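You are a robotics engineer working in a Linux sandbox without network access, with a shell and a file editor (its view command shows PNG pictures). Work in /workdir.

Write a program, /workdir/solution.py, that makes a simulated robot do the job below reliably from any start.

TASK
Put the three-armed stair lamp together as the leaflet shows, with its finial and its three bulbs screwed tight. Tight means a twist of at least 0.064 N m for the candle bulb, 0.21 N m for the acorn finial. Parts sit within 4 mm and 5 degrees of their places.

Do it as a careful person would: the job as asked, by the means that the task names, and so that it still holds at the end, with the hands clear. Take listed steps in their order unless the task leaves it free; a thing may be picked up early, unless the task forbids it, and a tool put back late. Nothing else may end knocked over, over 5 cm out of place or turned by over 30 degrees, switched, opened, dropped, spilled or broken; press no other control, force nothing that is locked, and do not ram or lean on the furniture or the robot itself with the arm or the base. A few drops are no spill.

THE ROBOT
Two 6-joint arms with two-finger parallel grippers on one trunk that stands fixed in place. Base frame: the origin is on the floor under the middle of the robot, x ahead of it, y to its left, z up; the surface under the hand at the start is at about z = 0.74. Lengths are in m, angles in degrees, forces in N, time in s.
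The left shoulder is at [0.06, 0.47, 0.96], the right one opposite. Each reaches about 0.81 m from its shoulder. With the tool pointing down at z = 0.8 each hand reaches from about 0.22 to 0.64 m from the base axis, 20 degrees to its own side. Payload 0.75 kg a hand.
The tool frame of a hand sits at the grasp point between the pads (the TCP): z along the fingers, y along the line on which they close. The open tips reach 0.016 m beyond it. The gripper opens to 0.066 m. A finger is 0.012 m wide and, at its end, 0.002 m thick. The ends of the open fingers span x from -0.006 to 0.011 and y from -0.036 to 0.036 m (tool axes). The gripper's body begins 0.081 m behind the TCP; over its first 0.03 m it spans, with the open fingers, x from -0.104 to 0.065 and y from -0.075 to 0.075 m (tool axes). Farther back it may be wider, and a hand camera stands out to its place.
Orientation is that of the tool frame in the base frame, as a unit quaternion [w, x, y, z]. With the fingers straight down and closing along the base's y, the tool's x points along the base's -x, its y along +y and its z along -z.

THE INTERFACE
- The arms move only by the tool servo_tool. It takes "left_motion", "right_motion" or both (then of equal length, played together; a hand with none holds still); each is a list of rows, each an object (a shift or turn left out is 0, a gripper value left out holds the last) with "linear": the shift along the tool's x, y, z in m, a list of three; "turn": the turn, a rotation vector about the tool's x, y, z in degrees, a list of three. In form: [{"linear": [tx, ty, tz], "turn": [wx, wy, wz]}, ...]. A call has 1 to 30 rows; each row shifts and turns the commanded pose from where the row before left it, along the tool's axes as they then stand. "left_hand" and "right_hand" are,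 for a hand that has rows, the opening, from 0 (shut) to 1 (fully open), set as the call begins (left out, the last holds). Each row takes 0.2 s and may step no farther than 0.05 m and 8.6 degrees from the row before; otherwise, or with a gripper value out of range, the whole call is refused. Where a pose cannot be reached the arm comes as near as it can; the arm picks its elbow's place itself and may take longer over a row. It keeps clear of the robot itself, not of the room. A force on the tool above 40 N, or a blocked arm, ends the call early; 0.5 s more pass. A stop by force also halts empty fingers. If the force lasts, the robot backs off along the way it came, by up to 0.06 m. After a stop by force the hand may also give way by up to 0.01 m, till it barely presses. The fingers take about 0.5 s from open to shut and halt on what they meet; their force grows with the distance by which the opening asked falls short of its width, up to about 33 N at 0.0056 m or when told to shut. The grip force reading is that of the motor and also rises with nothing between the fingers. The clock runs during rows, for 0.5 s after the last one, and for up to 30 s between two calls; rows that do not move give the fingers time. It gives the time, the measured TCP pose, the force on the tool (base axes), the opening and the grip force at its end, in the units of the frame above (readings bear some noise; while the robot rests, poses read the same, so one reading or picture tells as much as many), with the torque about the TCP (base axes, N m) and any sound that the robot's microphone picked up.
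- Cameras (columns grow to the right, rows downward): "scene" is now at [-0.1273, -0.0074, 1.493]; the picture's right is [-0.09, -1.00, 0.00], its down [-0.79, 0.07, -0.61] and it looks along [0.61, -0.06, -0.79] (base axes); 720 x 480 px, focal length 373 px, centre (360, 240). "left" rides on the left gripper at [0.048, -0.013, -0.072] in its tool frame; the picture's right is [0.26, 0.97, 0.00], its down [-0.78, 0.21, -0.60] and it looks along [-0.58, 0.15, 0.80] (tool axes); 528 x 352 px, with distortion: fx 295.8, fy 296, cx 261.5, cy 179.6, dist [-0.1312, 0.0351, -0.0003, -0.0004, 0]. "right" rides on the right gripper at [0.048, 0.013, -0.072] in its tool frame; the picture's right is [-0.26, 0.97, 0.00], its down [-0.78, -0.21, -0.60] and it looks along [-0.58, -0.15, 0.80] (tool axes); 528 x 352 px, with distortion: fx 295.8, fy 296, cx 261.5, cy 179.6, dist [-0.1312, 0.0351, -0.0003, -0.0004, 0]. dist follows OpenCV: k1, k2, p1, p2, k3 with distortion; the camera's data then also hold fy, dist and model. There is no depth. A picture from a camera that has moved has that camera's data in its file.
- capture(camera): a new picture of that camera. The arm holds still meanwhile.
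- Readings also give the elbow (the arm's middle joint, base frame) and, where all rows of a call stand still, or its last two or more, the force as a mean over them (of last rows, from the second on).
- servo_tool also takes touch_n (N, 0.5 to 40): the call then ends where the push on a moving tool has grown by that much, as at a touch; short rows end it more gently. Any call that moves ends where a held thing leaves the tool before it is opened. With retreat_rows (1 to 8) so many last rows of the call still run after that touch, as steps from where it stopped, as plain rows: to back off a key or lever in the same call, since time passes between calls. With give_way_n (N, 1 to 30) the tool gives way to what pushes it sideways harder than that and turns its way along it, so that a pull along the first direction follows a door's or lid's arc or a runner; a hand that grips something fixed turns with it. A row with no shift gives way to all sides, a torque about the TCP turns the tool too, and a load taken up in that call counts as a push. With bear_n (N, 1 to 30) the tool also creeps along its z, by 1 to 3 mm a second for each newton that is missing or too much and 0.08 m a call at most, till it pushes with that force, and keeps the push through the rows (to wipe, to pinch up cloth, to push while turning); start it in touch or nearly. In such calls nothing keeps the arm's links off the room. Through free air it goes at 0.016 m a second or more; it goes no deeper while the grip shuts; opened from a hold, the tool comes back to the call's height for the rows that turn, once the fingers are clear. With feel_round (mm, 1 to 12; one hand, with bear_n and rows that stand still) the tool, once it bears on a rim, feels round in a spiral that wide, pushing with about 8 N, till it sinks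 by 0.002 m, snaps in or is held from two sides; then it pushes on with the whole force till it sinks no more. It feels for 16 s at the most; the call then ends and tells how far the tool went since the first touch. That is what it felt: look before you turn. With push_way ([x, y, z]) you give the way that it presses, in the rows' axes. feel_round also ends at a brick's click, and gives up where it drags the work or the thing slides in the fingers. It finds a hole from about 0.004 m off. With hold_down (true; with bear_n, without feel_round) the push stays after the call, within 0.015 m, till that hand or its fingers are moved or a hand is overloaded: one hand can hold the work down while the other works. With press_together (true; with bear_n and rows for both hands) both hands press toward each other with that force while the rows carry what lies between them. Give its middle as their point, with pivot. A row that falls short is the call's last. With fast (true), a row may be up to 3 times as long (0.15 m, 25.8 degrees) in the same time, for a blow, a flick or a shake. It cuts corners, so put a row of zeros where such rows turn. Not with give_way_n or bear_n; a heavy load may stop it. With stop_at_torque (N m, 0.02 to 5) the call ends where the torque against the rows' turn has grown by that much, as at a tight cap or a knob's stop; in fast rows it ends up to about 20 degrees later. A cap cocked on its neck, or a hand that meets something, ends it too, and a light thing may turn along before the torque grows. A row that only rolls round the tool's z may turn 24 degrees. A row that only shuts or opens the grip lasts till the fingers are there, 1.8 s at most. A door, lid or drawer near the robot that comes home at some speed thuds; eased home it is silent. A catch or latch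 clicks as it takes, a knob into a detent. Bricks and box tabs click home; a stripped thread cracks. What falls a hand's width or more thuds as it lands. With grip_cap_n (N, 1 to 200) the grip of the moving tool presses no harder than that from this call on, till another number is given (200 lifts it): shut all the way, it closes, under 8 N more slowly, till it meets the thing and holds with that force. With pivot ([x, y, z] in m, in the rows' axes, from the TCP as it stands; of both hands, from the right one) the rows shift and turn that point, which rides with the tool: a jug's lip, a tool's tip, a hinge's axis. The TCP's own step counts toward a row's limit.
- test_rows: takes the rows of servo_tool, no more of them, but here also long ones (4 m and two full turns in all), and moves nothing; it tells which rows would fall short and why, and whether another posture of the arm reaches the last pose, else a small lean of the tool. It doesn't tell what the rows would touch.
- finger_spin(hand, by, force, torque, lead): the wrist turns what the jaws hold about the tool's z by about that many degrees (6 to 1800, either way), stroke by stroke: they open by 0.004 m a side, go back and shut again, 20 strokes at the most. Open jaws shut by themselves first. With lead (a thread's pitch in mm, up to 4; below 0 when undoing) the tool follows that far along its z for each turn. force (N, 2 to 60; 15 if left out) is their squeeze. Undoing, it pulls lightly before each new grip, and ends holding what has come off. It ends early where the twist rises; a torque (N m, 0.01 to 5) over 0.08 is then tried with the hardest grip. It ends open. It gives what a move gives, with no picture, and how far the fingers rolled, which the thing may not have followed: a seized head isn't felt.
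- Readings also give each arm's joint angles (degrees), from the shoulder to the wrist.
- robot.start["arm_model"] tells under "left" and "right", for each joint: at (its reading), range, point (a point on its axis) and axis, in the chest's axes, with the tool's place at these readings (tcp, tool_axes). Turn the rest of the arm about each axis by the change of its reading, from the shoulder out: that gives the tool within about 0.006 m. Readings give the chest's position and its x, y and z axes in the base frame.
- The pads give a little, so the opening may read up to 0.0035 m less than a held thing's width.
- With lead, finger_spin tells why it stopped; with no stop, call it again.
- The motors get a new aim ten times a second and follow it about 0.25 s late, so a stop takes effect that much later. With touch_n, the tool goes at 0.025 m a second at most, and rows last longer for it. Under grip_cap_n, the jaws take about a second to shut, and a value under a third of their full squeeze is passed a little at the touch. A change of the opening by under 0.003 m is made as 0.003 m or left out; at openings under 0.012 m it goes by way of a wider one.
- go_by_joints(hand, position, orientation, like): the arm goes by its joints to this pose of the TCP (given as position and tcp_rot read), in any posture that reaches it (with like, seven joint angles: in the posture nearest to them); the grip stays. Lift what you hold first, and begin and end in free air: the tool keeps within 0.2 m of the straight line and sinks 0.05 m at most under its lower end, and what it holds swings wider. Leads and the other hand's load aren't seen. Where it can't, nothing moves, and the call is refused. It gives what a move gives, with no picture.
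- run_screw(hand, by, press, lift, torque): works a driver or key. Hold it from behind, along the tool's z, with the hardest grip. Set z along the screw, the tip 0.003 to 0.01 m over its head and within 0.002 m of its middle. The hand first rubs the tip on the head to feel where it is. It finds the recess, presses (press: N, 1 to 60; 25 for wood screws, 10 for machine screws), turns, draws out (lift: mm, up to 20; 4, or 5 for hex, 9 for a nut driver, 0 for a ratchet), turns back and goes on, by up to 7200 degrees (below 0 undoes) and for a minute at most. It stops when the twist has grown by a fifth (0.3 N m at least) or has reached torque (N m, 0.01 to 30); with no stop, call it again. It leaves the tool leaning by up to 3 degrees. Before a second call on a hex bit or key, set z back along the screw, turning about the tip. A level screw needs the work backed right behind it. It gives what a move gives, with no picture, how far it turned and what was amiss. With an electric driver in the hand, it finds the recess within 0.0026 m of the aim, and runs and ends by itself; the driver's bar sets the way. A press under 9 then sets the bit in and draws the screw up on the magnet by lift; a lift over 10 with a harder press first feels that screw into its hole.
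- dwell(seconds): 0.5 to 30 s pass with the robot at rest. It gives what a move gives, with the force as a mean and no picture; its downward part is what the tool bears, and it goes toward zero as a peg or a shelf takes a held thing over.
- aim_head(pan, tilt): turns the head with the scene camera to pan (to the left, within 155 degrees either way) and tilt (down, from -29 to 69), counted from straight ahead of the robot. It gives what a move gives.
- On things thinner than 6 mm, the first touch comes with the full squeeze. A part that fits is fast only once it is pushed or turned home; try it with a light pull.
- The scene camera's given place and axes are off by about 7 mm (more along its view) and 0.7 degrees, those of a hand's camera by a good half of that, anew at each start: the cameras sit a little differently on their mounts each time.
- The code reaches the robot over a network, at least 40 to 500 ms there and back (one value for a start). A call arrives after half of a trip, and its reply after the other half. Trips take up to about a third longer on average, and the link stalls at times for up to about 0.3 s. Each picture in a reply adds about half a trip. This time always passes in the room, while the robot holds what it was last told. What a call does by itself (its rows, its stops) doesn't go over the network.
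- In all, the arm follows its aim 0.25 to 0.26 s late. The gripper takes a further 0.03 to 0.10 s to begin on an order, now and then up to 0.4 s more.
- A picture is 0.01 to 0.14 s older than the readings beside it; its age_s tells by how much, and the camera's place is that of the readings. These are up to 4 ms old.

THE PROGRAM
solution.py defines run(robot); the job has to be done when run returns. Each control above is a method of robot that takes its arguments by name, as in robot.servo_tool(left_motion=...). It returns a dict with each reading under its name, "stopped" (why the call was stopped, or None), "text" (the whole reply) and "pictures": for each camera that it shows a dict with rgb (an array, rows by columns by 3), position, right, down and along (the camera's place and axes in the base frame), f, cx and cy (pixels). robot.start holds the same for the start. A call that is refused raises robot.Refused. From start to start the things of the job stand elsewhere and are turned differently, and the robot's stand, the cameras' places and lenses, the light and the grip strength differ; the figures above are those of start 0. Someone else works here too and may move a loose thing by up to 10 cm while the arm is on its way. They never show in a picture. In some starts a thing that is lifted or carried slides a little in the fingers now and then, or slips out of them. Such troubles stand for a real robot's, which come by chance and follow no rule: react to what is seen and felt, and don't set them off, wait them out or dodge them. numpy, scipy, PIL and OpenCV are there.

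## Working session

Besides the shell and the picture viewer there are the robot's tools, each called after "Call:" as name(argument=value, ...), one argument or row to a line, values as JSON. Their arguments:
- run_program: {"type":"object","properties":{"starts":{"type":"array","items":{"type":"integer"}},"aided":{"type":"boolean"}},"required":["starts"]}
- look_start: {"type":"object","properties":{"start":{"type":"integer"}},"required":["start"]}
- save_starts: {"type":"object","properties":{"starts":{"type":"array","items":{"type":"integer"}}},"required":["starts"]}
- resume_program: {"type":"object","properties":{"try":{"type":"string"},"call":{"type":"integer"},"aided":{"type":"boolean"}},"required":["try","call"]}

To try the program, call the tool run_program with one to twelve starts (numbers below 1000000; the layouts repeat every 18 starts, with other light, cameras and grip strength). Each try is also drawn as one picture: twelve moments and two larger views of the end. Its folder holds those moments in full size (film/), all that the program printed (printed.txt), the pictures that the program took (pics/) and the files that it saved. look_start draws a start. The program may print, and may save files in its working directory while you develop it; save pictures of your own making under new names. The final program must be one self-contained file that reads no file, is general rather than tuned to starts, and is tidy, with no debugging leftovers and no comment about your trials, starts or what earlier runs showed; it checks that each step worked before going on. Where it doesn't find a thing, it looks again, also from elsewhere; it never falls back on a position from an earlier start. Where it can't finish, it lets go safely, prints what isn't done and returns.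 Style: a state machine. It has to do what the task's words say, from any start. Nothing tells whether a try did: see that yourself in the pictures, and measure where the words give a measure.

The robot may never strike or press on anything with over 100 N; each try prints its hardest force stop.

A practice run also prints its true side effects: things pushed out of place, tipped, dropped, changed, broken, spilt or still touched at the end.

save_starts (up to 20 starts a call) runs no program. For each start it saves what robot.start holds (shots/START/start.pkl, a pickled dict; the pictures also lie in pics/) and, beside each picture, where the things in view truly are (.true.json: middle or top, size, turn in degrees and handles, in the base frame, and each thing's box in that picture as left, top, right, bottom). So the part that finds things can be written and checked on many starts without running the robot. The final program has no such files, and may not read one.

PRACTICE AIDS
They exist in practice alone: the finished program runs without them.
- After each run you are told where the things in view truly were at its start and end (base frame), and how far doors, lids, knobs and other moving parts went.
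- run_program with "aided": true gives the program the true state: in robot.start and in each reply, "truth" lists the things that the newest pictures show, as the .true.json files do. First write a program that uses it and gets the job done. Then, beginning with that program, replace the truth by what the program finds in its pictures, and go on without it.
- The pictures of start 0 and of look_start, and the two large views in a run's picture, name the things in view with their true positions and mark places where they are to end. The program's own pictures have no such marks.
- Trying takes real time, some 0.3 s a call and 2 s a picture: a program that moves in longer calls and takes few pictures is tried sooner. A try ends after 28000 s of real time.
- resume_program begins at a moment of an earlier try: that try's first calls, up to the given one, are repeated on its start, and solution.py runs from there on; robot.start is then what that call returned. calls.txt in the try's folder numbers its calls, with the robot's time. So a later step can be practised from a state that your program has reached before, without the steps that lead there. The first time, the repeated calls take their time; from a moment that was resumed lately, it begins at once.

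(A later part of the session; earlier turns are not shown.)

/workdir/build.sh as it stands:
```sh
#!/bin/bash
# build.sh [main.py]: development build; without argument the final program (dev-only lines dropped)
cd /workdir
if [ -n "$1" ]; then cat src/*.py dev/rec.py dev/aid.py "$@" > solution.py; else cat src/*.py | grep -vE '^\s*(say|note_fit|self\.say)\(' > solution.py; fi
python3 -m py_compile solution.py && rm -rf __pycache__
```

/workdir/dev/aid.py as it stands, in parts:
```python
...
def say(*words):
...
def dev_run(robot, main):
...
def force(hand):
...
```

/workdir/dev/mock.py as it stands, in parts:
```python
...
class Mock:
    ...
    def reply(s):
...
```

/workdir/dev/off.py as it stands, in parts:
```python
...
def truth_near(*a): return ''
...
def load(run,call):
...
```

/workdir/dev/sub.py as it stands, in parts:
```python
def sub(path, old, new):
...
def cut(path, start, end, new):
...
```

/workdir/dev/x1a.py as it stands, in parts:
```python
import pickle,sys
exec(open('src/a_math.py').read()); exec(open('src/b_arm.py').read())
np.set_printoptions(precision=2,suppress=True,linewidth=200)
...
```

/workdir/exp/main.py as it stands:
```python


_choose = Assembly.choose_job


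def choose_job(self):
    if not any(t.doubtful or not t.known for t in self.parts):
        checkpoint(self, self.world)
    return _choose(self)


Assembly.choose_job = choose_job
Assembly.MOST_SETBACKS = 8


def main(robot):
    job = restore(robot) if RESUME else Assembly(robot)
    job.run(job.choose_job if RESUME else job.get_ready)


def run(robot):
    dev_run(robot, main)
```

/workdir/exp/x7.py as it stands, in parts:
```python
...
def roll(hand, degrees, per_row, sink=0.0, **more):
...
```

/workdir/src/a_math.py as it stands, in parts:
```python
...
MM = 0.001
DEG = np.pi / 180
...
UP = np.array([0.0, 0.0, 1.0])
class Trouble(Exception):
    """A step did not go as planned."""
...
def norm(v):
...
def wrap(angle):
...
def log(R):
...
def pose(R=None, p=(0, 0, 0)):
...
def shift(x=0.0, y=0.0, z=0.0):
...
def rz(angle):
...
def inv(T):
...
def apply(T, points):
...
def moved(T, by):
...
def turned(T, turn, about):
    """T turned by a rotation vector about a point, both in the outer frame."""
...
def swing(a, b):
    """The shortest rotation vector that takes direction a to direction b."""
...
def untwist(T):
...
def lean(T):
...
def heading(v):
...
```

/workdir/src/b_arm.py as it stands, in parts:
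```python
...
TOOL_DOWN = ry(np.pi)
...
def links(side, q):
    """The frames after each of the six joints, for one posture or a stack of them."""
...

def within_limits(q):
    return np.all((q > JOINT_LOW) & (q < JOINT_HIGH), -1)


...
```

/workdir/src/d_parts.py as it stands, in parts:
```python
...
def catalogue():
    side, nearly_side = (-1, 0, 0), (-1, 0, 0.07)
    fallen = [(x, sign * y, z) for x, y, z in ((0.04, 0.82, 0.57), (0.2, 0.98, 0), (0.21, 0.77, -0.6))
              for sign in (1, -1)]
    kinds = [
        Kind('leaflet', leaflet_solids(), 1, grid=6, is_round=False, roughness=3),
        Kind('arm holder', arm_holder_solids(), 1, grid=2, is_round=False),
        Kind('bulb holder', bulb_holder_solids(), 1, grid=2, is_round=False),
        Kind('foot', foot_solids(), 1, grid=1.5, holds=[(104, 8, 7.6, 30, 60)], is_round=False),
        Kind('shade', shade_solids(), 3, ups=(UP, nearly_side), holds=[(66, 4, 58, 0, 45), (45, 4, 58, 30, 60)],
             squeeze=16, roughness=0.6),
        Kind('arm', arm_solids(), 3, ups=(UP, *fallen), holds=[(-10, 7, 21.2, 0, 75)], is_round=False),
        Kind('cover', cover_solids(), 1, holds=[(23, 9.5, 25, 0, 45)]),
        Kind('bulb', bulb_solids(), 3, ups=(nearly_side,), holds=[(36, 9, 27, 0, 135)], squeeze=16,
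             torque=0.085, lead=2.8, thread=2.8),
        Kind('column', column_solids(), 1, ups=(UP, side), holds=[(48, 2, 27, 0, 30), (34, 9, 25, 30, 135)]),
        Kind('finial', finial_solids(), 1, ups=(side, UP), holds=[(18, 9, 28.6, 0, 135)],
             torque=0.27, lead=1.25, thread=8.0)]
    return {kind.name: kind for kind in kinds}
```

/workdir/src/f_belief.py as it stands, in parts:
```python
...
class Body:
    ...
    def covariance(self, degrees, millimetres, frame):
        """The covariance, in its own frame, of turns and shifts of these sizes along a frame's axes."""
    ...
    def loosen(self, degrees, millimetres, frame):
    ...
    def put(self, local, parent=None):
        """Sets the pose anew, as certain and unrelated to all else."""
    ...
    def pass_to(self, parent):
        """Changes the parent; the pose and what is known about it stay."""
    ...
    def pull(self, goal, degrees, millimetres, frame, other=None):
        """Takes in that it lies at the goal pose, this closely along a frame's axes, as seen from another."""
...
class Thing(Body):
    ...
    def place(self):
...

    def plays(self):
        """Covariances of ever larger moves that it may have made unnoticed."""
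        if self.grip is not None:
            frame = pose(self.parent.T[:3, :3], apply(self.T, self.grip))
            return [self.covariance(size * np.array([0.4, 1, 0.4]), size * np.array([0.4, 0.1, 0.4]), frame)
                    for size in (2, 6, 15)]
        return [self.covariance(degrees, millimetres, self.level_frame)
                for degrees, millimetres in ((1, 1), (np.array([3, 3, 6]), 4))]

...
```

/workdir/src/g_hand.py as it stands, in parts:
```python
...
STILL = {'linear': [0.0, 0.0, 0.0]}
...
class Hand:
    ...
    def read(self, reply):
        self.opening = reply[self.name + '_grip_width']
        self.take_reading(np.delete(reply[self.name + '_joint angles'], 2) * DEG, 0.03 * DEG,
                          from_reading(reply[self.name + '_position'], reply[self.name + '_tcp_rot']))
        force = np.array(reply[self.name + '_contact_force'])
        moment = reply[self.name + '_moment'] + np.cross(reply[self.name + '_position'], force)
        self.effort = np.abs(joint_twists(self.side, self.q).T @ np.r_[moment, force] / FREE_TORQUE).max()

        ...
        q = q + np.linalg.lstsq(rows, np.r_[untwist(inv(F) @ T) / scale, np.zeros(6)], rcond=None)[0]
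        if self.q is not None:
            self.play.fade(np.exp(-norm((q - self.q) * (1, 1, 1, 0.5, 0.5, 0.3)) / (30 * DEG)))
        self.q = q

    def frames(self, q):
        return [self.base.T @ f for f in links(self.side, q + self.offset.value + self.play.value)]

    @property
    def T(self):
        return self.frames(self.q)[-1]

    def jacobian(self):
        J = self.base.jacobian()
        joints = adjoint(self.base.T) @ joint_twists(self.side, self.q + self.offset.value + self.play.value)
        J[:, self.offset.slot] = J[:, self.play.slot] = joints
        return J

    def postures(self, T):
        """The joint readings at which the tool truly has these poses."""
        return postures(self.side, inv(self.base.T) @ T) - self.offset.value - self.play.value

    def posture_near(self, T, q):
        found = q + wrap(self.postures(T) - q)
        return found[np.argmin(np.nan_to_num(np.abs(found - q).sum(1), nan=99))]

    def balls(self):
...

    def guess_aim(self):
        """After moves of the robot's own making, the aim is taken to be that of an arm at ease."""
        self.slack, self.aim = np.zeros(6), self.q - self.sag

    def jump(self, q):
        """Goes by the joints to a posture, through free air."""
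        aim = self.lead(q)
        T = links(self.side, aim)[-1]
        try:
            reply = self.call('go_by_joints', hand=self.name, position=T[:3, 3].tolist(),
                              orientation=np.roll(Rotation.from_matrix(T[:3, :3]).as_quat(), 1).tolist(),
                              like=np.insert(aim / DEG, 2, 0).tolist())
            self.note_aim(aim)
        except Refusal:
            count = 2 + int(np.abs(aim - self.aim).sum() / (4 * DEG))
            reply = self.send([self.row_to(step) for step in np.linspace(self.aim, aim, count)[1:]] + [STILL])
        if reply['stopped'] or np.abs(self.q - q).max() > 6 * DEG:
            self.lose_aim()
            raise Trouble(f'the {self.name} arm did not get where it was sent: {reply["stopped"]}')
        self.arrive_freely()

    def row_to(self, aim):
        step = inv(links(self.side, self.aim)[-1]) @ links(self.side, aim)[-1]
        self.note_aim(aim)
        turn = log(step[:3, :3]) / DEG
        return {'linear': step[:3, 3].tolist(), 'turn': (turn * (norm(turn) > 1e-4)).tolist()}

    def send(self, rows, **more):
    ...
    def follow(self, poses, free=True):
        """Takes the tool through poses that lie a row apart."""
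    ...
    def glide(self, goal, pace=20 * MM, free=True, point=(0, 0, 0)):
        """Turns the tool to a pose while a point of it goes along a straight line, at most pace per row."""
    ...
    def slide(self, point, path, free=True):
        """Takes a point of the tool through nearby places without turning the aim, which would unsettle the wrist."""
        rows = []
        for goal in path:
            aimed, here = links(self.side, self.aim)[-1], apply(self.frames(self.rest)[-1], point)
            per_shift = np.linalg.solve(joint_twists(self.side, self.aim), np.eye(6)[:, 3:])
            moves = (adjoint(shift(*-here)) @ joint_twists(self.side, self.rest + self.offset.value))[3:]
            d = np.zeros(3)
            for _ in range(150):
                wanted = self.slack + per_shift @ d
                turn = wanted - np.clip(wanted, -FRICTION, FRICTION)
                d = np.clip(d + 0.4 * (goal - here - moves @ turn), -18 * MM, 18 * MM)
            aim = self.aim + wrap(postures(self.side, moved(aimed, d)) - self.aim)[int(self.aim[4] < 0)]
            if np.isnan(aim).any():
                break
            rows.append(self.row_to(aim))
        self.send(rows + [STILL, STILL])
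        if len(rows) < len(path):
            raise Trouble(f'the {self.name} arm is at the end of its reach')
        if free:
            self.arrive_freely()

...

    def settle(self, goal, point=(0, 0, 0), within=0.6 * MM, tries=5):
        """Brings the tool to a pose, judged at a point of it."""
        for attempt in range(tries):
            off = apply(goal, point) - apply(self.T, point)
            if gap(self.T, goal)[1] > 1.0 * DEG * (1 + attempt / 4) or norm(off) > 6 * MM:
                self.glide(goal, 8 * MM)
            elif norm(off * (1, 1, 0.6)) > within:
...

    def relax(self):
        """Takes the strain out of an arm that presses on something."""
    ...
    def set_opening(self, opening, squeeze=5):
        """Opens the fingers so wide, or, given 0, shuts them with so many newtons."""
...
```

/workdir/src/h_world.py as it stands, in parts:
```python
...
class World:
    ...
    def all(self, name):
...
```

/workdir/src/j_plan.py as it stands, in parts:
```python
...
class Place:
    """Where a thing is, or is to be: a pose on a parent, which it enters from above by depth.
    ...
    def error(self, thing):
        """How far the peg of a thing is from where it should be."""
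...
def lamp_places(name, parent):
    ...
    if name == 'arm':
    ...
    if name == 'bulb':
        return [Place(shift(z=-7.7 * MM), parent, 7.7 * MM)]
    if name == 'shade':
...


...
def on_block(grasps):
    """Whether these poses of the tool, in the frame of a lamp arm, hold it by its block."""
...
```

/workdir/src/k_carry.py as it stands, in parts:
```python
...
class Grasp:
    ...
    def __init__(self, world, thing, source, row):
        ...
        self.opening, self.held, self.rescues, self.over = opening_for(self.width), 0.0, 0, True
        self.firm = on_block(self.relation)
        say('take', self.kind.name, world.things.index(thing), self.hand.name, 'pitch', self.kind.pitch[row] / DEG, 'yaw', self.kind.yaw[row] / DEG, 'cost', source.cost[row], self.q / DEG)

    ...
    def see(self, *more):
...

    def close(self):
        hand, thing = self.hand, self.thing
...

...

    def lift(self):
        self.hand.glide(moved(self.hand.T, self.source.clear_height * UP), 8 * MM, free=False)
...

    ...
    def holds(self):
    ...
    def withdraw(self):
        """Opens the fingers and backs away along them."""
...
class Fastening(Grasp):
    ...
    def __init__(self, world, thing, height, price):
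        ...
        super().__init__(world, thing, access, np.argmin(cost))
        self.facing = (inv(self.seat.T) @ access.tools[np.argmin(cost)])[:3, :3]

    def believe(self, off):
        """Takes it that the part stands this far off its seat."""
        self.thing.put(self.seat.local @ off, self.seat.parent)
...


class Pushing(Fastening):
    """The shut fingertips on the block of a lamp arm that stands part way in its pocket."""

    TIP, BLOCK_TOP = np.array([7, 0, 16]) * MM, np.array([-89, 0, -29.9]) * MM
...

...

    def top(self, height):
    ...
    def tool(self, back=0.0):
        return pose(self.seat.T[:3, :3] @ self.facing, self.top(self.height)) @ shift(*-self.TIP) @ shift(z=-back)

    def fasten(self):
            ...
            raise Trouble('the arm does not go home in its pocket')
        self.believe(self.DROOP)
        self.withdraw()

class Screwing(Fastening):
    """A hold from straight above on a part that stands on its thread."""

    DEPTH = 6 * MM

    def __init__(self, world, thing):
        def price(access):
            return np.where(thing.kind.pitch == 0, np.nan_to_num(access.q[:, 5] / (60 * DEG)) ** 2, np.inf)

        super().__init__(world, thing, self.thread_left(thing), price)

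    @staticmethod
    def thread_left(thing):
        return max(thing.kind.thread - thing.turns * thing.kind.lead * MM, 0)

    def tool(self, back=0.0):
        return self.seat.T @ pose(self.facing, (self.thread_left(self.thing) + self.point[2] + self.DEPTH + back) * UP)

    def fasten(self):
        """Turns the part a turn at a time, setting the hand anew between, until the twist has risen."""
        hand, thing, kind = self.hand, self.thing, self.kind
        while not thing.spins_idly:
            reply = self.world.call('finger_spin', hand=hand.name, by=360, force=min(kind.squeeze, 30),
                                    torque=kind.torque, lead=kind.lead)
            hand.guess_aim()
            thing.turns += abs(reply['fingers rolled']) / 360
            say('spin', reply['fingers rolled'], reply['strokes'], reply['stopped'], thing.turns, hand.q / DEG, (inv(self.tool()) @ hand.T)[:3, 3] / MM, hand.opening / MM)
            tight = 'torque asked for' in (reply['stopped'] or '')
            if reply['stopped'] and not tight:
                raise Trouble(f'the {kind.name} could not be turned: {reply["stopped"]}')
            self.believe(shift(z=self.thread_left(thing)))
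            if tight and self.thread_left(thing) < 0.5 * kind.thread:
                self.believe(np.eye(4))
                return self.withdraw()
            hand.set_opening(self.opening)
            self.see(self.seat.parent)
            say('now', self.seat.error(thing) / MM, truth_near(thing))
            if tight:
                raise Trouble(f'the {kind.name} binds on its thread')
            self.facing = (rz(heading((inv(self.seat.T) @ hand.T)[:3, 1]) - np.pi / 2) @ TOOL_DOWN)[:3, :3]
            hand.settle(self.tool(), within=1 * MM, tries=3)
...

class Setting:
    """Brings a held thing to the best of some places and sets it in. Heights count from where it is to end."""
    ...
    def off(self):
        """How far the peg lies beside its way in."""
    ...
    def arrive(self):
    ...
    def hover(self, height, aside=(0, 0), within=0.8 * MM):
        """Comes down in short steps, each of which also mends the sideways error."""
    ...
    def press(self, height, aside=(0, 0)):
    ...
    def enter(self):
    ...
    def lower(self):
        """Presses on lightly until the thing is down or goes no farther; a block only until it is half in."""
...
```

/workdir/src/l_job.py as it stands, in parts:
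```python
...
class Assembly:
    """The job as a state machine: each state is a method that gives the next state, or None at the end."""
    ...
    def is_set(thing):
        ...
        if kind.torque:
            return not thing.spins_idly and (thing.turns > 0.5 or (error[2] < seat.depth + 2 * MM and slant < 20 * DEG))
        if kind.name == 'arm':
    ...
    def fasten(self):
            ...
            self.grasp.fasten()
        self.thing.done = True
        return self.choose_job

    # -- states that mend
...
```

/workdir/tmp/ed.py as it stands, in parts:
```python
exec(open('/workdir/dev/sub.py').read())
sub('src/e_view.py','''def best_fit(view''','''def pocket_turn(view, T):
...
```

```bash
cd /workdir && python3 - <<'E'
import pickle,numpy as np
for run in ('018_start54','018_start47'):
    L=pickle.load(open(f'runs/{run}/log.pkl','rb'))
    last=None
    for i,c in enumerate(L['calls']):
        if isinstance(c[2],dict):
            tr=c[2].get('truth',[]); f=[t for t in tr if t['name']=='lamp foot']
            a=[(round(t['centre'][2]*1e3),t['tilt'],round(t['foot_top_z'][1]*1e3),(round(t['yaw']-f[0]['yaw'])-90+60)%120-60) for t in tr if t['name']=='lamp arm' and f and np.hypot(*(np.array(t['centre'])-f[0]['centre'])[:2])<.1]
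            if len(a)==3 and a!=last: print(i+1,a); last=a
    print([ (n[1],n[2][:16]) for n in L['notes'] if n[0]=='say' and n[2].startswith('take')])
E
```

```text
319 [(965, 6, 1005, 0), (824, 2, 858, 0), (823, 2, 858, 0)]
320 [(877, 5, 915, 1), (824, 2, 858, 0), (823, 2, 858, 0)]
321 [(875, 5, 914, 1), (824, 2, 858, 0), (823, 2, 858, 0)]
322 [(856, 9, 896, 0), (824, 2, 858, 0), (823, 2, 858, 0)]
323 [(856, 10, 896, 0), (824, 2, 858, 0), (823, 2, 858, 0)]
324 [(862, 9, 903, 0), (824, 2, 858, 0), (823, 2, 858, 0)]
327 [(860, 9, 901, 0), (824, 2, 858, 0), (823, 2, 858, 0)]
328 [(857, 9, 898, 0), (824, 2, 858, 0), (823, 2, 858, 0)]
329 [(853, 9, 894, 0), (824, 2, 858, 0), (823, 2, 858, 0)]
330 [(851, 9, 892, 0), (823, 2, 858, 0), (823, 2, 858, 0)]
331 [(851, 9, 893, 0), (823, 2, 858, 0), (824, 2, 858, 0)]
333 [(845, 3, 881, 0), (823, 2, 858, 0), (824, 2, 858, 0)]
335 [(858, 3, 895, 1), (824, 2, 858, 0), (823, 2, 858, 0)]
337 [(867, 8, 906, 0), (824, 2, 858, 0), (823, 2, 858, 0)]
338 [(863, 8, 903, 0), (824, 2, 858, 0), (823, 2, 858, 0)]
339 [(864, 8, 903, 0), (824, 2, 858, 0), (823, 2, 858, 0)]
340 [(861, 8, 900, 0), (824, 2, 858, 0), (823, 2, 858, 0)]
341 [(858, 8, 897, 0), (824, 2, 858, 0), (823, 2, 858, 0)]
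342 [(856, 7, 895, 0), (824, 2, 858, 0), (823, 2, 858, 0)]
343 [(854, 7, 893, 0), (824, 2, 858, 0), (823, 2, 858, 0)]
344 [(850, 7, 890, 0), (823, 2, 858, 0), (823, 2, 858, 0)]
345 [(851, 7, 890, -1), (823, 2, 858, 0), (824, 2, 858, 0)]
347 [(837, 4, 875, -1), (824, 2, 858, 0), (823, 2, 858, 0)]
350 [(833, 4, 870, 0), (824, 2, 858, 0), (823, 2, 858, 0)]
352 [(833, 4, 871, 0), (824, 2, 858, 0), (823, 2, 858, 0)]
370 [(831, 3, 868, 0), (823, 2, 858, 0), (823, 2, 858, 0)]
371 [(825, 0, 858, 0), (823, 2, 858, 0), (823, 2, 858, 0)]
373 [(823, 2, 858, 0), (824, 2, 858, 0), (823, 2, 858, 0)]
403 [(823, 2, 858, 0), (824, 2, 858, 0), (824, 2, 858, 0)]
404 [(823, 2, 858, 0), (823, 2, 858, 0), (824, 2, 858, 0)]
405 [(823, 2, 858, 0), (824, 2, 858, 0), (823, 2, 858, 0)]
408 [(823, 2, 858, 0), (823, 2, 858, 0), (824, 2, 858, 0)]
409 [(823, 2, 858, 0), (824, 2, 858, 0), (824, 2, 858, 0)]
411 [(823, 2, 858, 0), (823, 2, 858, 0), (824, 2, 858, 0)]
412 [(823, 2, 858, 0), (824, 2, 858, 0), (824, 2, 858, 0)]
416 [(823, 2, 858, 0), (823, 2, 858, 0), (824, 2, 858, 0)]
417 [(823, 2, 858, 0), (823, 2, 858, 0), (823, 2, 858, 0)]
577 [(824, 1, 858, 0), (824, 1, 858, 0), (824, 1, 858, 0)]
582 [(825, 0, 858, 0), (825, 0, 858, 0), (825, 0, 858, 0)]
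622 [(825, 0, 858, 0), (825, 0, 858, 0), (824, 1, 858, 0)]
623 [(825, 0, 858, 0), (825, 0, 858, 0), (825, 0, 858, 0)]
624 [(825, 0, 858, 0), (825, 0, 858, 0), (824, 0, 858, 0)]
626 [(825, 0, 858, 0), (825, 0, 858, 0), (825, 0, 858, -1)]
643 [(825, 0, 858, 0), (825, 0, 858, 0), (825, 0, 858, 1)]
648 [(825, 0, 858, 0), (825, 0, 858, 0), (825, 0, 858, -1)]
653 [(825, 0, 858, 0), (825, 0, 858, 0), (825, 0, 858, 0)]
678 [(825, 0, 858, 0), (824, 0, 858, 0), (825, 0, 858, 0)]
679 [(825, 0, 858, 0), (825, 0, 858, 0), (825, 0, 858, 0)]
682 [(825, 0, 858, 0), (824, 0, 858, 1), (825, 0, 858, 0)]
684 [(825, 0, 858, 0), (825, 0, 858, 1), (825, 0, 858, 0)]
707 [(825, 0, 858, 0), (825, 0, 858, -2), (825, 0, 858, -1)]
759 [(824, 0, 858, 0), (825, 0, 858, -2), (825, 0, 858, -1)]
761 [(824, 1, 858, 1), (825, 0, 858, -2), (825, 0, 858, -1)]
764 [(825, 0, 858, 1), (825, 0, 858, -2), (825, 0, 858, -1)]
814 [(825, 0, 858, 1), (825, 0, 858, -2), (825, 0, 858, 0)]
816 [(825, 0, 858, 1), (825, 0, 858, -2), (825, 0, 858, -1)]
819 [(825, 0, 858, 1), (825, 0, 858, -2), (824, 0, 858, -1)]
861 [(824, 1, 858, 1), (825, 0, 858, -2), (824, 0, 858, -1)]
868 [(824, 1, 858, 0), (825, 0, 858, -2), (824, 0, 858, -1)]
869 [(824, 0, 858, 0), (825, 0, 858, -2), (824, 0, 858, -1)]
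899 [(824, 0, 858, 0), (824, 0, 858, -2), (824, 0, 858, -1)]
901 [(824, 0, 858, 0), (824, 0, 858, -1), (824, 0, 858, -1)]
902 [(824, 0, 858, 0), (825, 0, 858, -1), (824, 0, 858, -1)]
903 [(824, 0, 858, 0), (824, 1, 858, -1), (824, 0, 858, -1)]
905 [(824, 0, 858, 0), (824, 1, 858, -2), (824, 0, 858, -1)]
906 [(824, 0, 858, 0), (824, 0, 858, -2), (824, 0, 858, -1)]
919 [(824, 1, 858, 0), (824, 0, 858, -2), (824, 0, 858, -1)]
920 [(825, 0, 858, 0), (824, 0, 858, -2), (824, 0, 858, -1)]
936 [(824, 0, 858, 0), (824, 0, 858, -2), (824, 0, 858, -1)]
947 [(824, 1, 858, 0), (824, 0, 858, -2), (824, 0, 858, -1)]
948 [(825, 0, 858, 0), (824, 0, 858, -2), (824, 0, 858, -1)]
969 [(824, 0, 858, 0), (824, 0, 858, -2), (824, 0, 858, -1)]
[(51, 'take cover 10 le'), (79, 'take bulb 11 rig'), (115, 'take foot 3 left'), (140, 'take foot 3 left'), (159, 'take arm 9 left '), (225, 'take arm 9 left '), (234, 'take arm 9 left '), (250, 'take arm 8 left '), (289, 'take arm 8 left '), (305, 'take arm 7 left '), (356, 'take arm 7 right'), (378, 'take cover 10 le'), (424, 'take column 14 l'), (498, 'take finial 15 r'), (529, 'take finial 15 l'), (585, 'take finial 15 l'), (596, 'take bulb 11 rig'), (630, 'take bulb 11 lef'), (655, 'take bulb 12 rig'), (690, 'take bulb 12 lef'), (709, 'take bulb 13 rig'), (737, 'take bulb 13 rig'), (767, 'take bulb 13 lef'), (783, 'take shade 6 rig'), (822, 'take shade 4 rig'), (872, 'take shade 5 rig'), (909, 'take shade 4 rig'), (939, 'take shade 4 rig')]
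287 [(970, 3, 1005, 2), (823, 2, 858, 0), (823, 2, 858, 0)]
288 [(865, 3, 900, 2), (823, 2, 858, 0), (823, 2, 858, 0)]
290 [(869, 13, 914, 3), (823, 2, 858, 0), (823, 2, 858, 0)]
291 [(870, 13, 915, 4), (823, 2, 858, 0), (823, 2, 858, 0)]
293 [(867, 13, 913, 4), (823, 2, 858, 0), (823, 2, 858, 0)]
294 [(864, 13, 910, 3), (823, 2, 858, 0), (823, 2, 858, 0)]
295 [(863, 13, 910, 3), (823, 2, 858, 0), (823, 2, 858, 0)]
296 [(863, 13, 909, 3), (823, 2, 858, 0), (823, 2, 858, 0)]
297 [(859, 13, 905, 3), (823, 2, 858, 0), (823, 2, 858, 0)]
298 [(855, 13, 901, 3), (823, 2, 858, 0), (823, 2, 858, 0)]
299 [(856, 14, 903, 4), (823, 2, 858, 0), (823, 2, 858, 0)]
301 [(844, 5, 883, 4), (823, 2, 858, 0), (823, 2, 858, 0)]
303 [(856, 5, 895, 4), (823, 2, 858, 0), (823, 2, 858, 0)]
305 [(868, 12, 913, 5), (823, 2, 858, 0), (823, 2, 858, 0)]
307 [(866, 12, 911, 5), (823, 2, 858, 0), (823, 2, 858, 0)]
308 [(863, 12, 909, 4), (823, 2, 858, 0), (823, 2, 858, 0)]
309 [(860, 12, 905, 4), (823, 2, 858, 0), (823, 2, 858, 0)]
310 [(858, 13, 904, 5), (823, 2, 858, 0), (823, 2, 858, 0)]
311 [(859, 13, 905, 5), (823, 2, 858, 0), (823, 2, 858, 0)]
313 [(873, 13, 919, 5), (823, 2, 858, 0), (823, 2, 858, 0)]
315 [(876, 13, 921, 5), (823, 2, 858, 0), (823, 2, 858, 0)]
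316 [(868, 12, 913, 5), (823, 2, 858, 0), (823, 2, 858, 0)]
318 [(864, 12, 909, 5), (823, 2, 858, 0), (823, 2, 858, 0)]
319 [(862, 13, 908, 5), (823, 2, 858, 0), (823, 2, 858, 0)]
320 [(861, 13, 907, 4), (823, 2, 858, 0), (823, 2, 858, 0)]
321 [(859, 13, 905, 4), (823, 2, 858, 0), (823, 2, 858, 0)]
322 [(855, 12, 900, 5), (823, 2, 858, 0), (823, 2, 858, 0)]
325 [(844, 10, 885, 7), (823, 2, 858, 0), (823, 2, 858, 0)]
327 [(849, 11, 891, 6), (823, 2, 858, 0), (823, 2, 858, 0)]
328 [(849, 11, 892, 6), (823, 2, 858, 0), (823, 2, 858, 0)]
329 [(873, 12, 918, 7), (823, 2, 858, 0), (823, 2, 858, 0)]
331 [(872, 13, 918, 7), (823, 2, 858, 0), (823, 2, 858, 0)]
332 [(869, 13, 914, 8), (823, 2, 858, 0), (823, 2, 858, 0)]
334 [(866, 13, 912, 7), (823, 2, 858, 0), (823, 2, 858, 0)]
335 [(864, 13, 910, 7), (823, 2, 858, 0), (823, 2, 858, 0)]
336 [(861, 13, 907, 7), (823, 2, 858, 0), (823, 2, 858, 0)]
337 [(854, 9, 897, 8), (823, 2, 858, 0), (823, 2, 858, 0)]
338 [(854, 8, 895, 8), (823, 2, 858, 0), (823, 2, 858, 0)]
340 [(858, 7, 899, 8), (823, 2, 858, 0), (823, 2, 858, 0)]
342 [(859, 8, 900, 8), (823, 2, 858, 0), (823, 2, 858, 0)]
343 [(881, 8, 922, 8), (823, 2, 858, 0), (823, 2, 858, 0)]
344 [(903, 8, 945, 8), (823, 2, 858, 0), (823, 2, 858, 0)]
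345 [(925, 8, 967, 9), (823, 2, 858, 0), (823, 2, 858, 0)]
346 [(946, 9, 989, 9), (823, 2, 858, 0), (823, 2, 858, 0)]
347 [(966, 9, 1009, 8), (823, 2, 858, 0), (823, 2, 858, 0)]
348 [(988, 9, 1031, 9), (823, 2, 858, 0), (823, 2, 858, 0)]
349 [(1025, 5, 1064, 8), (823, 2, 858, 0), (823, 2, 858, 0)]
350 [(933, 1, 967, 8), (823, 2, 858, 0), (823, 2, 858, 0)]
351 [(870, 1, 905, 8), (823, 2, 858, 0), (823, 2, 858, 0)]
352 [(870, 1, 904, 8), (823, 2, 858, 0), (823, 2, 858, 0)]
353 [(869, 12, 914, 8), (823, 2, 858, 0), (823, 2, 858, 0)]
355 [(866, 13, 911, 9), (823, 2, 858, 0), (823, 2, 858, 0)]
356 [(861, 12, 906, 9), (823, 2, 858, 0), (823, 2, 858, 0)]
357 [(859, 13, 905, 9), (823, 2, 858, 0), (823, 2, 858, 0)]
358 [(855, 12, 900, 9), (823, 2, 858, 0), (823, 2, 858, 0)]
359 [(855, 12, 900, 8), (823, 2, 858, 0), (823, 2, 858, 0)]
361 [(843, 16, 888, 10), (823, 2, 858, 0), (823, 2, 858, 0)]
363 [(851, 16, 896, 10), (823, 2, 858, 0), (823, 2, 858, 0)]
365 [(875, 11, 921, 4), (823, 2, 858, 0), (823, 2, 858, 0)]
366 [(871, 12, 916, 4), (823, 2, 858, 0), (823, 2, 858, 0)]
368 [(867, 12, 912, 4), (823, 2, 858, 0), (823, 2, 858, 0)]
369 [(864, 12, 909, 4), (823, 2, 858, 0), (823, 2, 858, 0)]
370 [(855, 12, 900, 4), (823, 2, 858, 0), (823, 2, 858, 0)]
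371 [(854, 12, 899, 4), (823, 2, 858, 0), (823, 2, 858, 0)]
373 [(838, 3, 874, 2), (823, 2, 858, 0), (823, 2, 858, 0)]
375 [(836, 5, 874, 1), (823, 2, 858, 0), (823, 2, 858, 0)]
376 [(833, 1, 867, 1), (823, 2, 858, 0), (823, 2, 858, 0)]
378 [(834, 1, 868, 1), (823, 2, 858, 0), (823, 2, 858, 0)]
379 [(824, 2, 858, 0), (823, 2, 858, 0), (823, 2, 858, 0)]
397 [(825, 0, 858, 0), (823, 2, 858, 0), (823, 2, 858, 0)]
398 [(824, 2, 858, 0), (823, 2, 858, 0), (823, 2, 858, 0)]
429 [(823, 2, 858, 0), (823, 2, 858, 0), (823, 2, 858, 0)]
430 [(824, 2, 858, 0), (824, 2, 858, 0), (823, 2, 858, 0)]
433 [(823, 2, 858, 0), (823, 2, 858, 0), (823, 2, 858, 0)]
438 [(823, 2, 858, 0), (824, 2, 858, 0), (823, 2, 858, 0)]
439 [(823, 2, 858, 0), (824, 1, 858, 0), (823, 2, 858, 0)]
441 [(823, 2, 858, 0), (823, 2, 858, 0), (823, 2, 858, 0)]
559 [(824, 1, 858, 0), (824, 1, 858, 0), (824, 1, 858, 0)]
565 [(825, 0, 858, 0), (825, 0, 858, 0), (825, 0, 858, 0)]
589 [(825, 0, 858, 0), (825, 0, 858, 0), (825, 0, 858, 1)]
613 [(825, 0, 858, 0), (825, 0, 858, 0), (825, 0, 858, 0)]
618 [(825, 0, 858, 0), (825, 0, 858, 0), (825, 0, 858, 1)]
694 [(825, 0, 858, 0), (825, 0, 858, -1), (825, 0, 858, 1)]
700 [(825, 0, 858, 0), (825, 0, 858, 0), (825, 0, 858, 1)]
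[(52, 'take column 14 r'), (84, 'take shade 5 rig'), (110, 'take foot 3 righ'), (133, 'take bulb 12 rig'), (162, 'take arm 9 left '), (207, 'take arm 9 left '), (222, 'take arm 7 left '), (255, 'take arm 7 left '), (271, 'take arm 8 left '), (382, 'take arm 8 right'), (403, 'take cover 10 le'), (445, 'take column 14 r'), (493, 'take finial 15 r'), (522, 'take finial 15 l'), (567, 'take bulb 12 rig'), (598, 'take bulb 12 lef'), (620, 'take bulb 13 rig'), (652, 'take bulb 13 rig'), (682, 'take bulb 13 lef')]
```

```bash
cd /workdir && python3 - <<'E'
exec(open('dev/sub.py').read())
# hand
sub('src/g_hand.py',"""        self.effort = np.abs(""","""        self.twist = -links(self.side, self.q)[-1][:3, 2] @ reply[self.name + '_moment']
        self.effort = np.abs(""")
sub('src/g_hand.py',"""        found = q + wrap(self.postures(T) - q)
        return found[np.argmin(np.nan_to_num(np.abs(found - q).sum(1), nan=99))]
""","""        return nearest(self.postures(T), q)
""")
sub('src/g_hand.py',"""        turn = log(step[:3, :3]) / DEG
        return {'linear': step[:3, 3].tolist(), 'turn': (turn * (norm(turn) > 1e-4)).tolist()}
""","""        return {'linear': step[:3, 3].round(7).tolist(), 'turn': (log(step[:3, :3]) / DEG).round(4).tolist()}
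""")
cut('src/g_hand.py',"    def guess_aim(self):","    def jump(self, q):","")
sub('src/g_hand.py',"""    def settle(self, goal""","""    def roll(self, angle, sink=0.0, **more):
        \"\"\"Turns the tool about its own axis, clockwise as seen from the wrist, while it sinks along it.\"\"\"
        count, rows = 1 + int(abs(angle) / ((8.2 if sink else 23) * DEG)), []
        for _ in range(count):
            T = links(self.side, self.aim)[-1] @ shift(z=sink / count) @ rz(angle / count)
            rows.append(self.row_to(nearest(postures(self.side, T), self.aim)))
        self.send(rows + [STILL], **more)

    def settle(self, goal""")
sub('src/g_hand.py',"""            aim = self.aim + wrap(postures(self.side, moved(aimed, d)) - self.aim)[int(self.aim[4] < 0)]
""","""            aim = nearest(postures(self.side, moved(aimed, d)), self.aim)
""")
sub('src/b_arm.py',"""def within_limits(q):""","""def nearest(options, q):
    \"\"\"Of some postures, the one that is nearest to q.\"\"\"
    found = q + wrap(options - q)
    return found[np.argmin(np.nan_to_num(np.abs(found - q).sum(1), nan=99))]


def within_limits(q):""")
# parts
sub('src/d_parts.py',"torque=0.085, lead=2.8, thread=2.8)","torque=0.064, lead=2.54, thread=7.6)")
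sub('src/d_parts.py',"holds=[(18, 9, 28.6, 0, 135)],\n             torque=0.27,","holds=[(18, 9, 28.6, 0, 135)], squeeze=24,\n             torque=0.21,")
sub('src/j_plan.py',"Place(shift(z=-7.7 * MM), parent, 7.7 * MM)","Place(shift(z=-14 * MM), parent, 14 * MM)")
sub('src/l_job.py',"(error[2] < seat.depth + 2 * MM and slant < 20 * DEG))","(error[2] < kind.thread + 3 * MM and slant < 20 * DEG))")
# belief
sub('src/f_belief.py',"""        if self.grip is not None:
            frame""","""        if self.held_firmly:
            return [self.covariance(0, size * UP, self.level_frame) for size in (0.5, 2, 5)]
        if self.grip is not None:
            frame""")
sub('src/f_belief.py',"""    def plays(self):""","""    @property
    def held_firmly(self):
        \"\"\"Whether it is a lamp arm held by the flats of its block, where it can sink but not turn.\"\"\"
        return self.grip is not None and self.grip[0] < -60 * MM

    def plays(self):""")
# carry
sub('src/k_carry.py',"        self.firm = on_block(self.relation)\n","")
cut('src/k_carry.py',"    def close(self):","    def lift(self):",'''    def shut(self):
        self.hand.set_opening(0, self.kind.squeeze)
        say('grip', self.hand.opening / MM, self.width / MM)
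        if not -5.5 * MM < self.hand.opening - self.width < 2 * MM:
            self.thing.checked = False
            raise Trouble(f'the fingers did not close on the {self.kind.name} as they should')

    def close(self):
        """Takes hold of the thing, which the fingers bring into their middle, and a block square to their pads."""
        hand, thing = self.hand, self.thing
        thing.pass_to(hand)
        try:
            self.shut()
        except Trouble:
            thing.pass_to(self.source.parent)
            raise
        hand.load, self.held = thing, hand.opening
        thing.grip, thing.seat, thing.done, thing.turns = self.point, None, False, 0
        point, across = apply(thing.T, self.point), hand.T[:3, 1]
        frame = pose(hand.T[:3, :3], point)
        thing.loosen((2, 0.7, 2), (0.3, 2, 0.3), frame)
        square = turned(thing.T, swing(-thing.T[:3, 1], across), point) if thing.held_firmly else thing.T
        centred = moved(square, -apply(inv(hand.T), point)[1] * across)
        thing.pull(centred, 0.03 if thing.held_firmly else 1e3, (1e3, 0.2, 1e3), frame, hand)

    def watch(self, pivot, *more):
        """Measures the thing in the hand, where it may have turned by about this many degrees."""
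        thing = self.thing
        if thing.held_firmly:
            thing.loosen(0, 0.1 * pivot * UP, thing.level_frame)
        else:
            frame = pose(self.hand.T[:3, :3], apply(thing.T, self.point))
            thing.loosen(pivot * np.array([0.3, 1, 0.3]), 0.1 * pivot, frame)
        if not any(self.see(*more) for _ in range(2)):
            raise Trouble(f'the {self.kind.name} does not show in the fingers as it should')

''')
cut('src/k_carry.py',"        self.facing = (inv(self.seat.T) @ access","class Pushing",'''        self.facing = access.tools[np.argmin(cost)]

    def believe(self, off):
        """Takes it that the part stands this far off its seat."""
        self.thing.put(self.seat.local @ off, self.seat.parent)
        self.thing.loosen(0.5, 0.5, self.thing.T)


''')
sub('src/k_carry.py',"pose(self.seat.T[:3, :3] @ self.facing, self.top(self.height))","pose(self.facing[:3, :3], self.top(self.height))")
cut('src/k_carry.py',"class Screwing(Fastening):","class Setting:",'''class Screwing(Fastening):
    """A hold from straight above on a part that stands on its thread."""

    DEPTH, SWING, WRIST_FRICTION = 6 * MM, 143 * DEG, 0.07

    def __init__(self, world, thing):
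        def price(access):
            wound = np.nan_to_num(access.q[:, 5] - self.SWING) / (60 * DEG)
            return np.where(thing.kind.pitch == 0, wound ** 2, np.inf)

        super().__init__(world, thing, self.thread_left(thing), price)

    @staticmethod
    def thread_left(thing):
        return max(thing.kind.thread - thing.turns * thing.kind.lead * MM, 0)

    def tool(self, back=0.0):
        grip = apply(self.seat.T, (self.thread_left(self.thing) + self.point[2]) * UP)
        return shift(*grip + (self.DEPTH + back) * UP) @ rz(heading(self.facing[:3, 1]) - np.pi / 2) @ TOOL_DOWN

    def twist(self):
        """The torque with which the part withstands a little more turning; the slipping pads set a limit to it."""
        self.hand.relax()
        readings = []
        for _ in range(4):
            self.hand.roll(6 * DEG)
            readings.append(self.hand.twist)
        say('twists', np.array(readings))
        return np.mean(readings[1:]) - self.WRIST_FRICTION

    def stroke(self, way):
        """Sets the open hand anew and turns the part in (1) or out (-1); gives the twist that it ended with."""
        hand, thing, kind = self.hand, self.thing, self.kind
        hand.roll(hand.aim[5] - way * self.SWING)
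        self.facing = hand.T
        self.see(self.seat.parent)
        hand.settle(self.tool(), within=1 * MM, tries=3)
        say('start', (inv(self.tool()) @ hand.T)[:3, 3] / MM, self.seat.error(thing) / MM, hand.q / DEG)
        self.shut()
        start, turns, twist = hand.q[5], way * self.SWING / np.pi, 0.0
        try:
            hand.roll(turns * 2 * np.pi, (turns * kind.lead + 0.7) * MM, stop_at_torque=max(kind.torque, 0.1))
        except Trouble as stop:
            say('stop', stop, (start - hand.q[5]) / DEG)
            twist = self.twist()
        thing.turns = max(thing.turns + (start - hand.q[5]) / (2 * np.pi), 0)
        say('stroke', thing.turns, hand.twist, force(hand), truth_near(thing))
        hand.set_opening(self.opening)
        self.believe(shift(z=self.thread_left(thing)))
        return twist

    def is_down(self):
        """Whether the part has had its turns, or else is seen to be at the end of its thread."""
        if self.thread_left(self.thing) < 0.2 * self.kind.thread:
            return True
        self.thing.loosen(0, 4 * UP, self.thing.T)
        return self.see(self.seat.parent) and self.seat.error(self.thing)[2] < 1.5 * MM

    def fasten(self):
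        """Turns until the part is down and tight; where it binds on the way, it is turned back a stroke."""
        for _ in range(20):
            if self.thing.spins_idly:
                break
            if self.stroke(1) > 1.15 * self.kind.torque:
                if self.is_down():
                    self.thing.turns = self.kind.thread / (self.kind.lead * MM)
                    self.believe(np.eye(4))
                    return self.withdraw()
                self.stroke(-1)
        raise Trouble(f'the {self.kind.name} does not take its thread')


''')
sub('src/l_job.py',"""        self.thing.done = True
        return self.choose_job
""","""        for arm in self.world.all('arm') if kind.name == 'finial' else ():
            arm.take_seat()
        self.thing.done = True
        return self.choose_job
""")
sub('src/f_belief.py',"""    def plays(self):""","""    def take_seat(self, off=np.eye(4)):
        \"\"\"Takes it that the thing stands in its seat, or just this far off it.\"\"\"
        self.put(self.seat.local @ off, self.seat.parent)
        self.loosen(0.5, 0.5, self.T)

    def plays(self):""")
cut('src/k_carry.py',"\n    def believe(self, off):","\n\nclass Pushing","")
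s=open('src/k_carry.py').read()
s=s.replace("self.believe(self.DROOP)","self.thing.take_seat(self.DROOP)").replace("self.believe(shift(z=self.thread_left(thing)))","thing.take_seat(shift(z=self.thread_left(thing)))").replace("self.believe(np.eye(4))","self.thing.take_seat()")
open('src/k_carry.py','w').write(s)
E
sed -n '/^class Fastening/,/^class Pushing/p' src/k_carry.py; grep -n "def tool_facing" -A8 src/*.py; grep -n "^def swing" -A8 src/a_math.py;  grep -n "^def turned" -A5 src/a_math.py
```

```text
class Fastening(Grasp):
    """Work on a part that stands in its seat, with the easiest of the grasps for which a price is given."""

    def __init__(self, world, thing, height, price):
        self.seat, self.height = thing.seat, height
        place = Place(self.seat.local @ shift(z=height), self.seat.parent)
        options = [Access(world, hand, thing, place, world.obstacles(but=[thing])) for hand in world.hands]
        access = min(options, key=lambda option: (option.cost + price(option)).min())
        cost = access.cost + price(access)
        if not np.isfinite(cost.min()):
            raise Trouble(f'no hand reaches the {thing.kind.name} in its seat')
        super().__init__(world, thing, access, np.argmin(cost))
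        self.facing = access.tools[np.argmin(cost)]


class Pushing(Fastening):
src/b_arm.py:61:def tool_facing(yaw, pitch=0.0, roll=0.0):
src/b_arm.py-62-    """Tool orientation with its camera looking toward yaw and its fingers swung up that way by pitch."""
src/b_arm.py-63-    return rz(yaw) @ ry(-np.asarray(pitch)) @ TOOL_DOWN @ rz(roll)
104:def swing(a, b):
105-    """The shortest rotation vector that takes direction a to direction b."""
106-    axis = np.cross(unit(a), unit(b))
107-    angle = np.arctan2(norm(axis), unit(a) @ unit(b))
108-    if norm(axis) < 1e-9:
109-        axis = np.cross(a, (0.6, 0.8, 0.1))
110-    return unit(axis) * angle
111-
112-
98:def turned(T, turn, about):
99-    """T turned by a rotation vector about a point, both in the outer frame."""
100-    R = exp(turn)
101-    return pose(R, about - R @ about) @ T
102-
103-
```

```bash
cd /workdir && cat > exp/x8.py <<'E'


Assembly.MOST_SETBACKS = 4


def arm_truth(s):
    tr = REC.calls[-1][2].get('truth', [])
    f = [t for t in tr if t['name'] == 'lamp foot']
    a = sorted((t for t in tr if t['name'] == 'lamp arm'), key=lambda t: norm(t['centre'] - s.thing.middle))[:1]
    if not (f and a):
        return ''
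    mine = heading((inv(s.place.T) @ s.thing.T)[:3, 0]) / DEG
    return f"true z {a[0]['centre'][2] * 1e3 - 825:.0f} tilt {a[0]['tilt']} yaw {(round(a[0]['yaw'] - f[0]['yaw']) - 30) % 120 - 60} (believed {mine:.1f}, {lean(s.thing.T) / DEG:.1f})"


def entry(s, tilt, feedback, dither):
    depth, inside = s.place.depth, np.array([3, -3]) * MM
    s.tilt = first = np.array([-tilt, -tilt, 0]) * DEG
    s.hover(depth + 3 * MM, inside, 1.5 * MM)
    s.press(depth - 4 * MM, inside)
    if feedback:
        for sink, beyond in ((1.5, 1.2), (0.7, 1.7), (0.3, 2.0)):
            s.press(s.height - sink * MM, -beyond * inside)
            if s.off[0] < 1.6 * MM and s.off[1] > -1.6 * MM:
                break
    else:
        s.press(depth - 5 * MM, -0.8 * inside)
    at = np.r_[s.off, s.height] / MM
    poses = []
    for k in range(1, 19):
        part = min(k / 12, 1)
        s.tilt = (1 - part) * first + dither * DEG * UP * np.sin(k * np.pi / 3) * (k > 6)
        aside = np.interp(k, (0, 12, 18), (3, 2, 0)) * MM
        poses.append(s.tool(np.interp(k, (0, 6, 18), (at[2] * MM - 2 * MM, depth - 6 * MM, depth - 10 * MM)), (-aside, aside)))
    s.hand.follow(poses, False)
    return at


def trials(self):
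    s = self.setting = Setting(self.grasp, self.targets)
    if not (s.place.in_lamp and s.thing.held_firmly):
        s.arrive(); s.enter(); s.lower()
        return self.let_go
    s.arrive()
    ways = [(9, True, 1.5), (9, False, 0), (9, True, 0), (12, True, 1.5), (7, True, 1.5)] + [(9, True, 1.5)] * 4
    for k, way in enumerate(ways):
        at = None
        try:
            at = entry(s, *way)
        except Trouble as t:
            say('TR', t)
            if not self.grasp.holds(): raise
        ok = s.height < s.place.depth - 4 * MM
        say('TRIAL', way, ok, 'corner', at, 'end', np.r_[s.off, s.height] / MM, arm_truth(s))
        if ok and k >= 5:
            break
        s.hand.relax()
        s.tilt = np.zeros(3)
        s.hand.glide(s.tool(s.place.depth + 12 * MM), 4 * MM, free=False)
        s.hand.jump(s.hand.posture_near(s.tool(s.place.depth + 16 * MM), s.hand.q))
    s.lower()
    say('LOWERED', s.height / MM, arm_truth(s), 'in hand', untwist(self.grasp.relation @ s.thing.local) / ([DEG] * 3 + [MM] * 3))
    return self.let_go


Assembly.set_down = trials
Assembly.STEPS = ('arm',)
Assembly.review = lambda self: None


def run(robot):
    dev_run(robot, lambda robot: (lambda job: job.run(job.get_ready))(Assembly(robot)))
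E
./build.sh exp/x8.py
```

```text
(no output)
```

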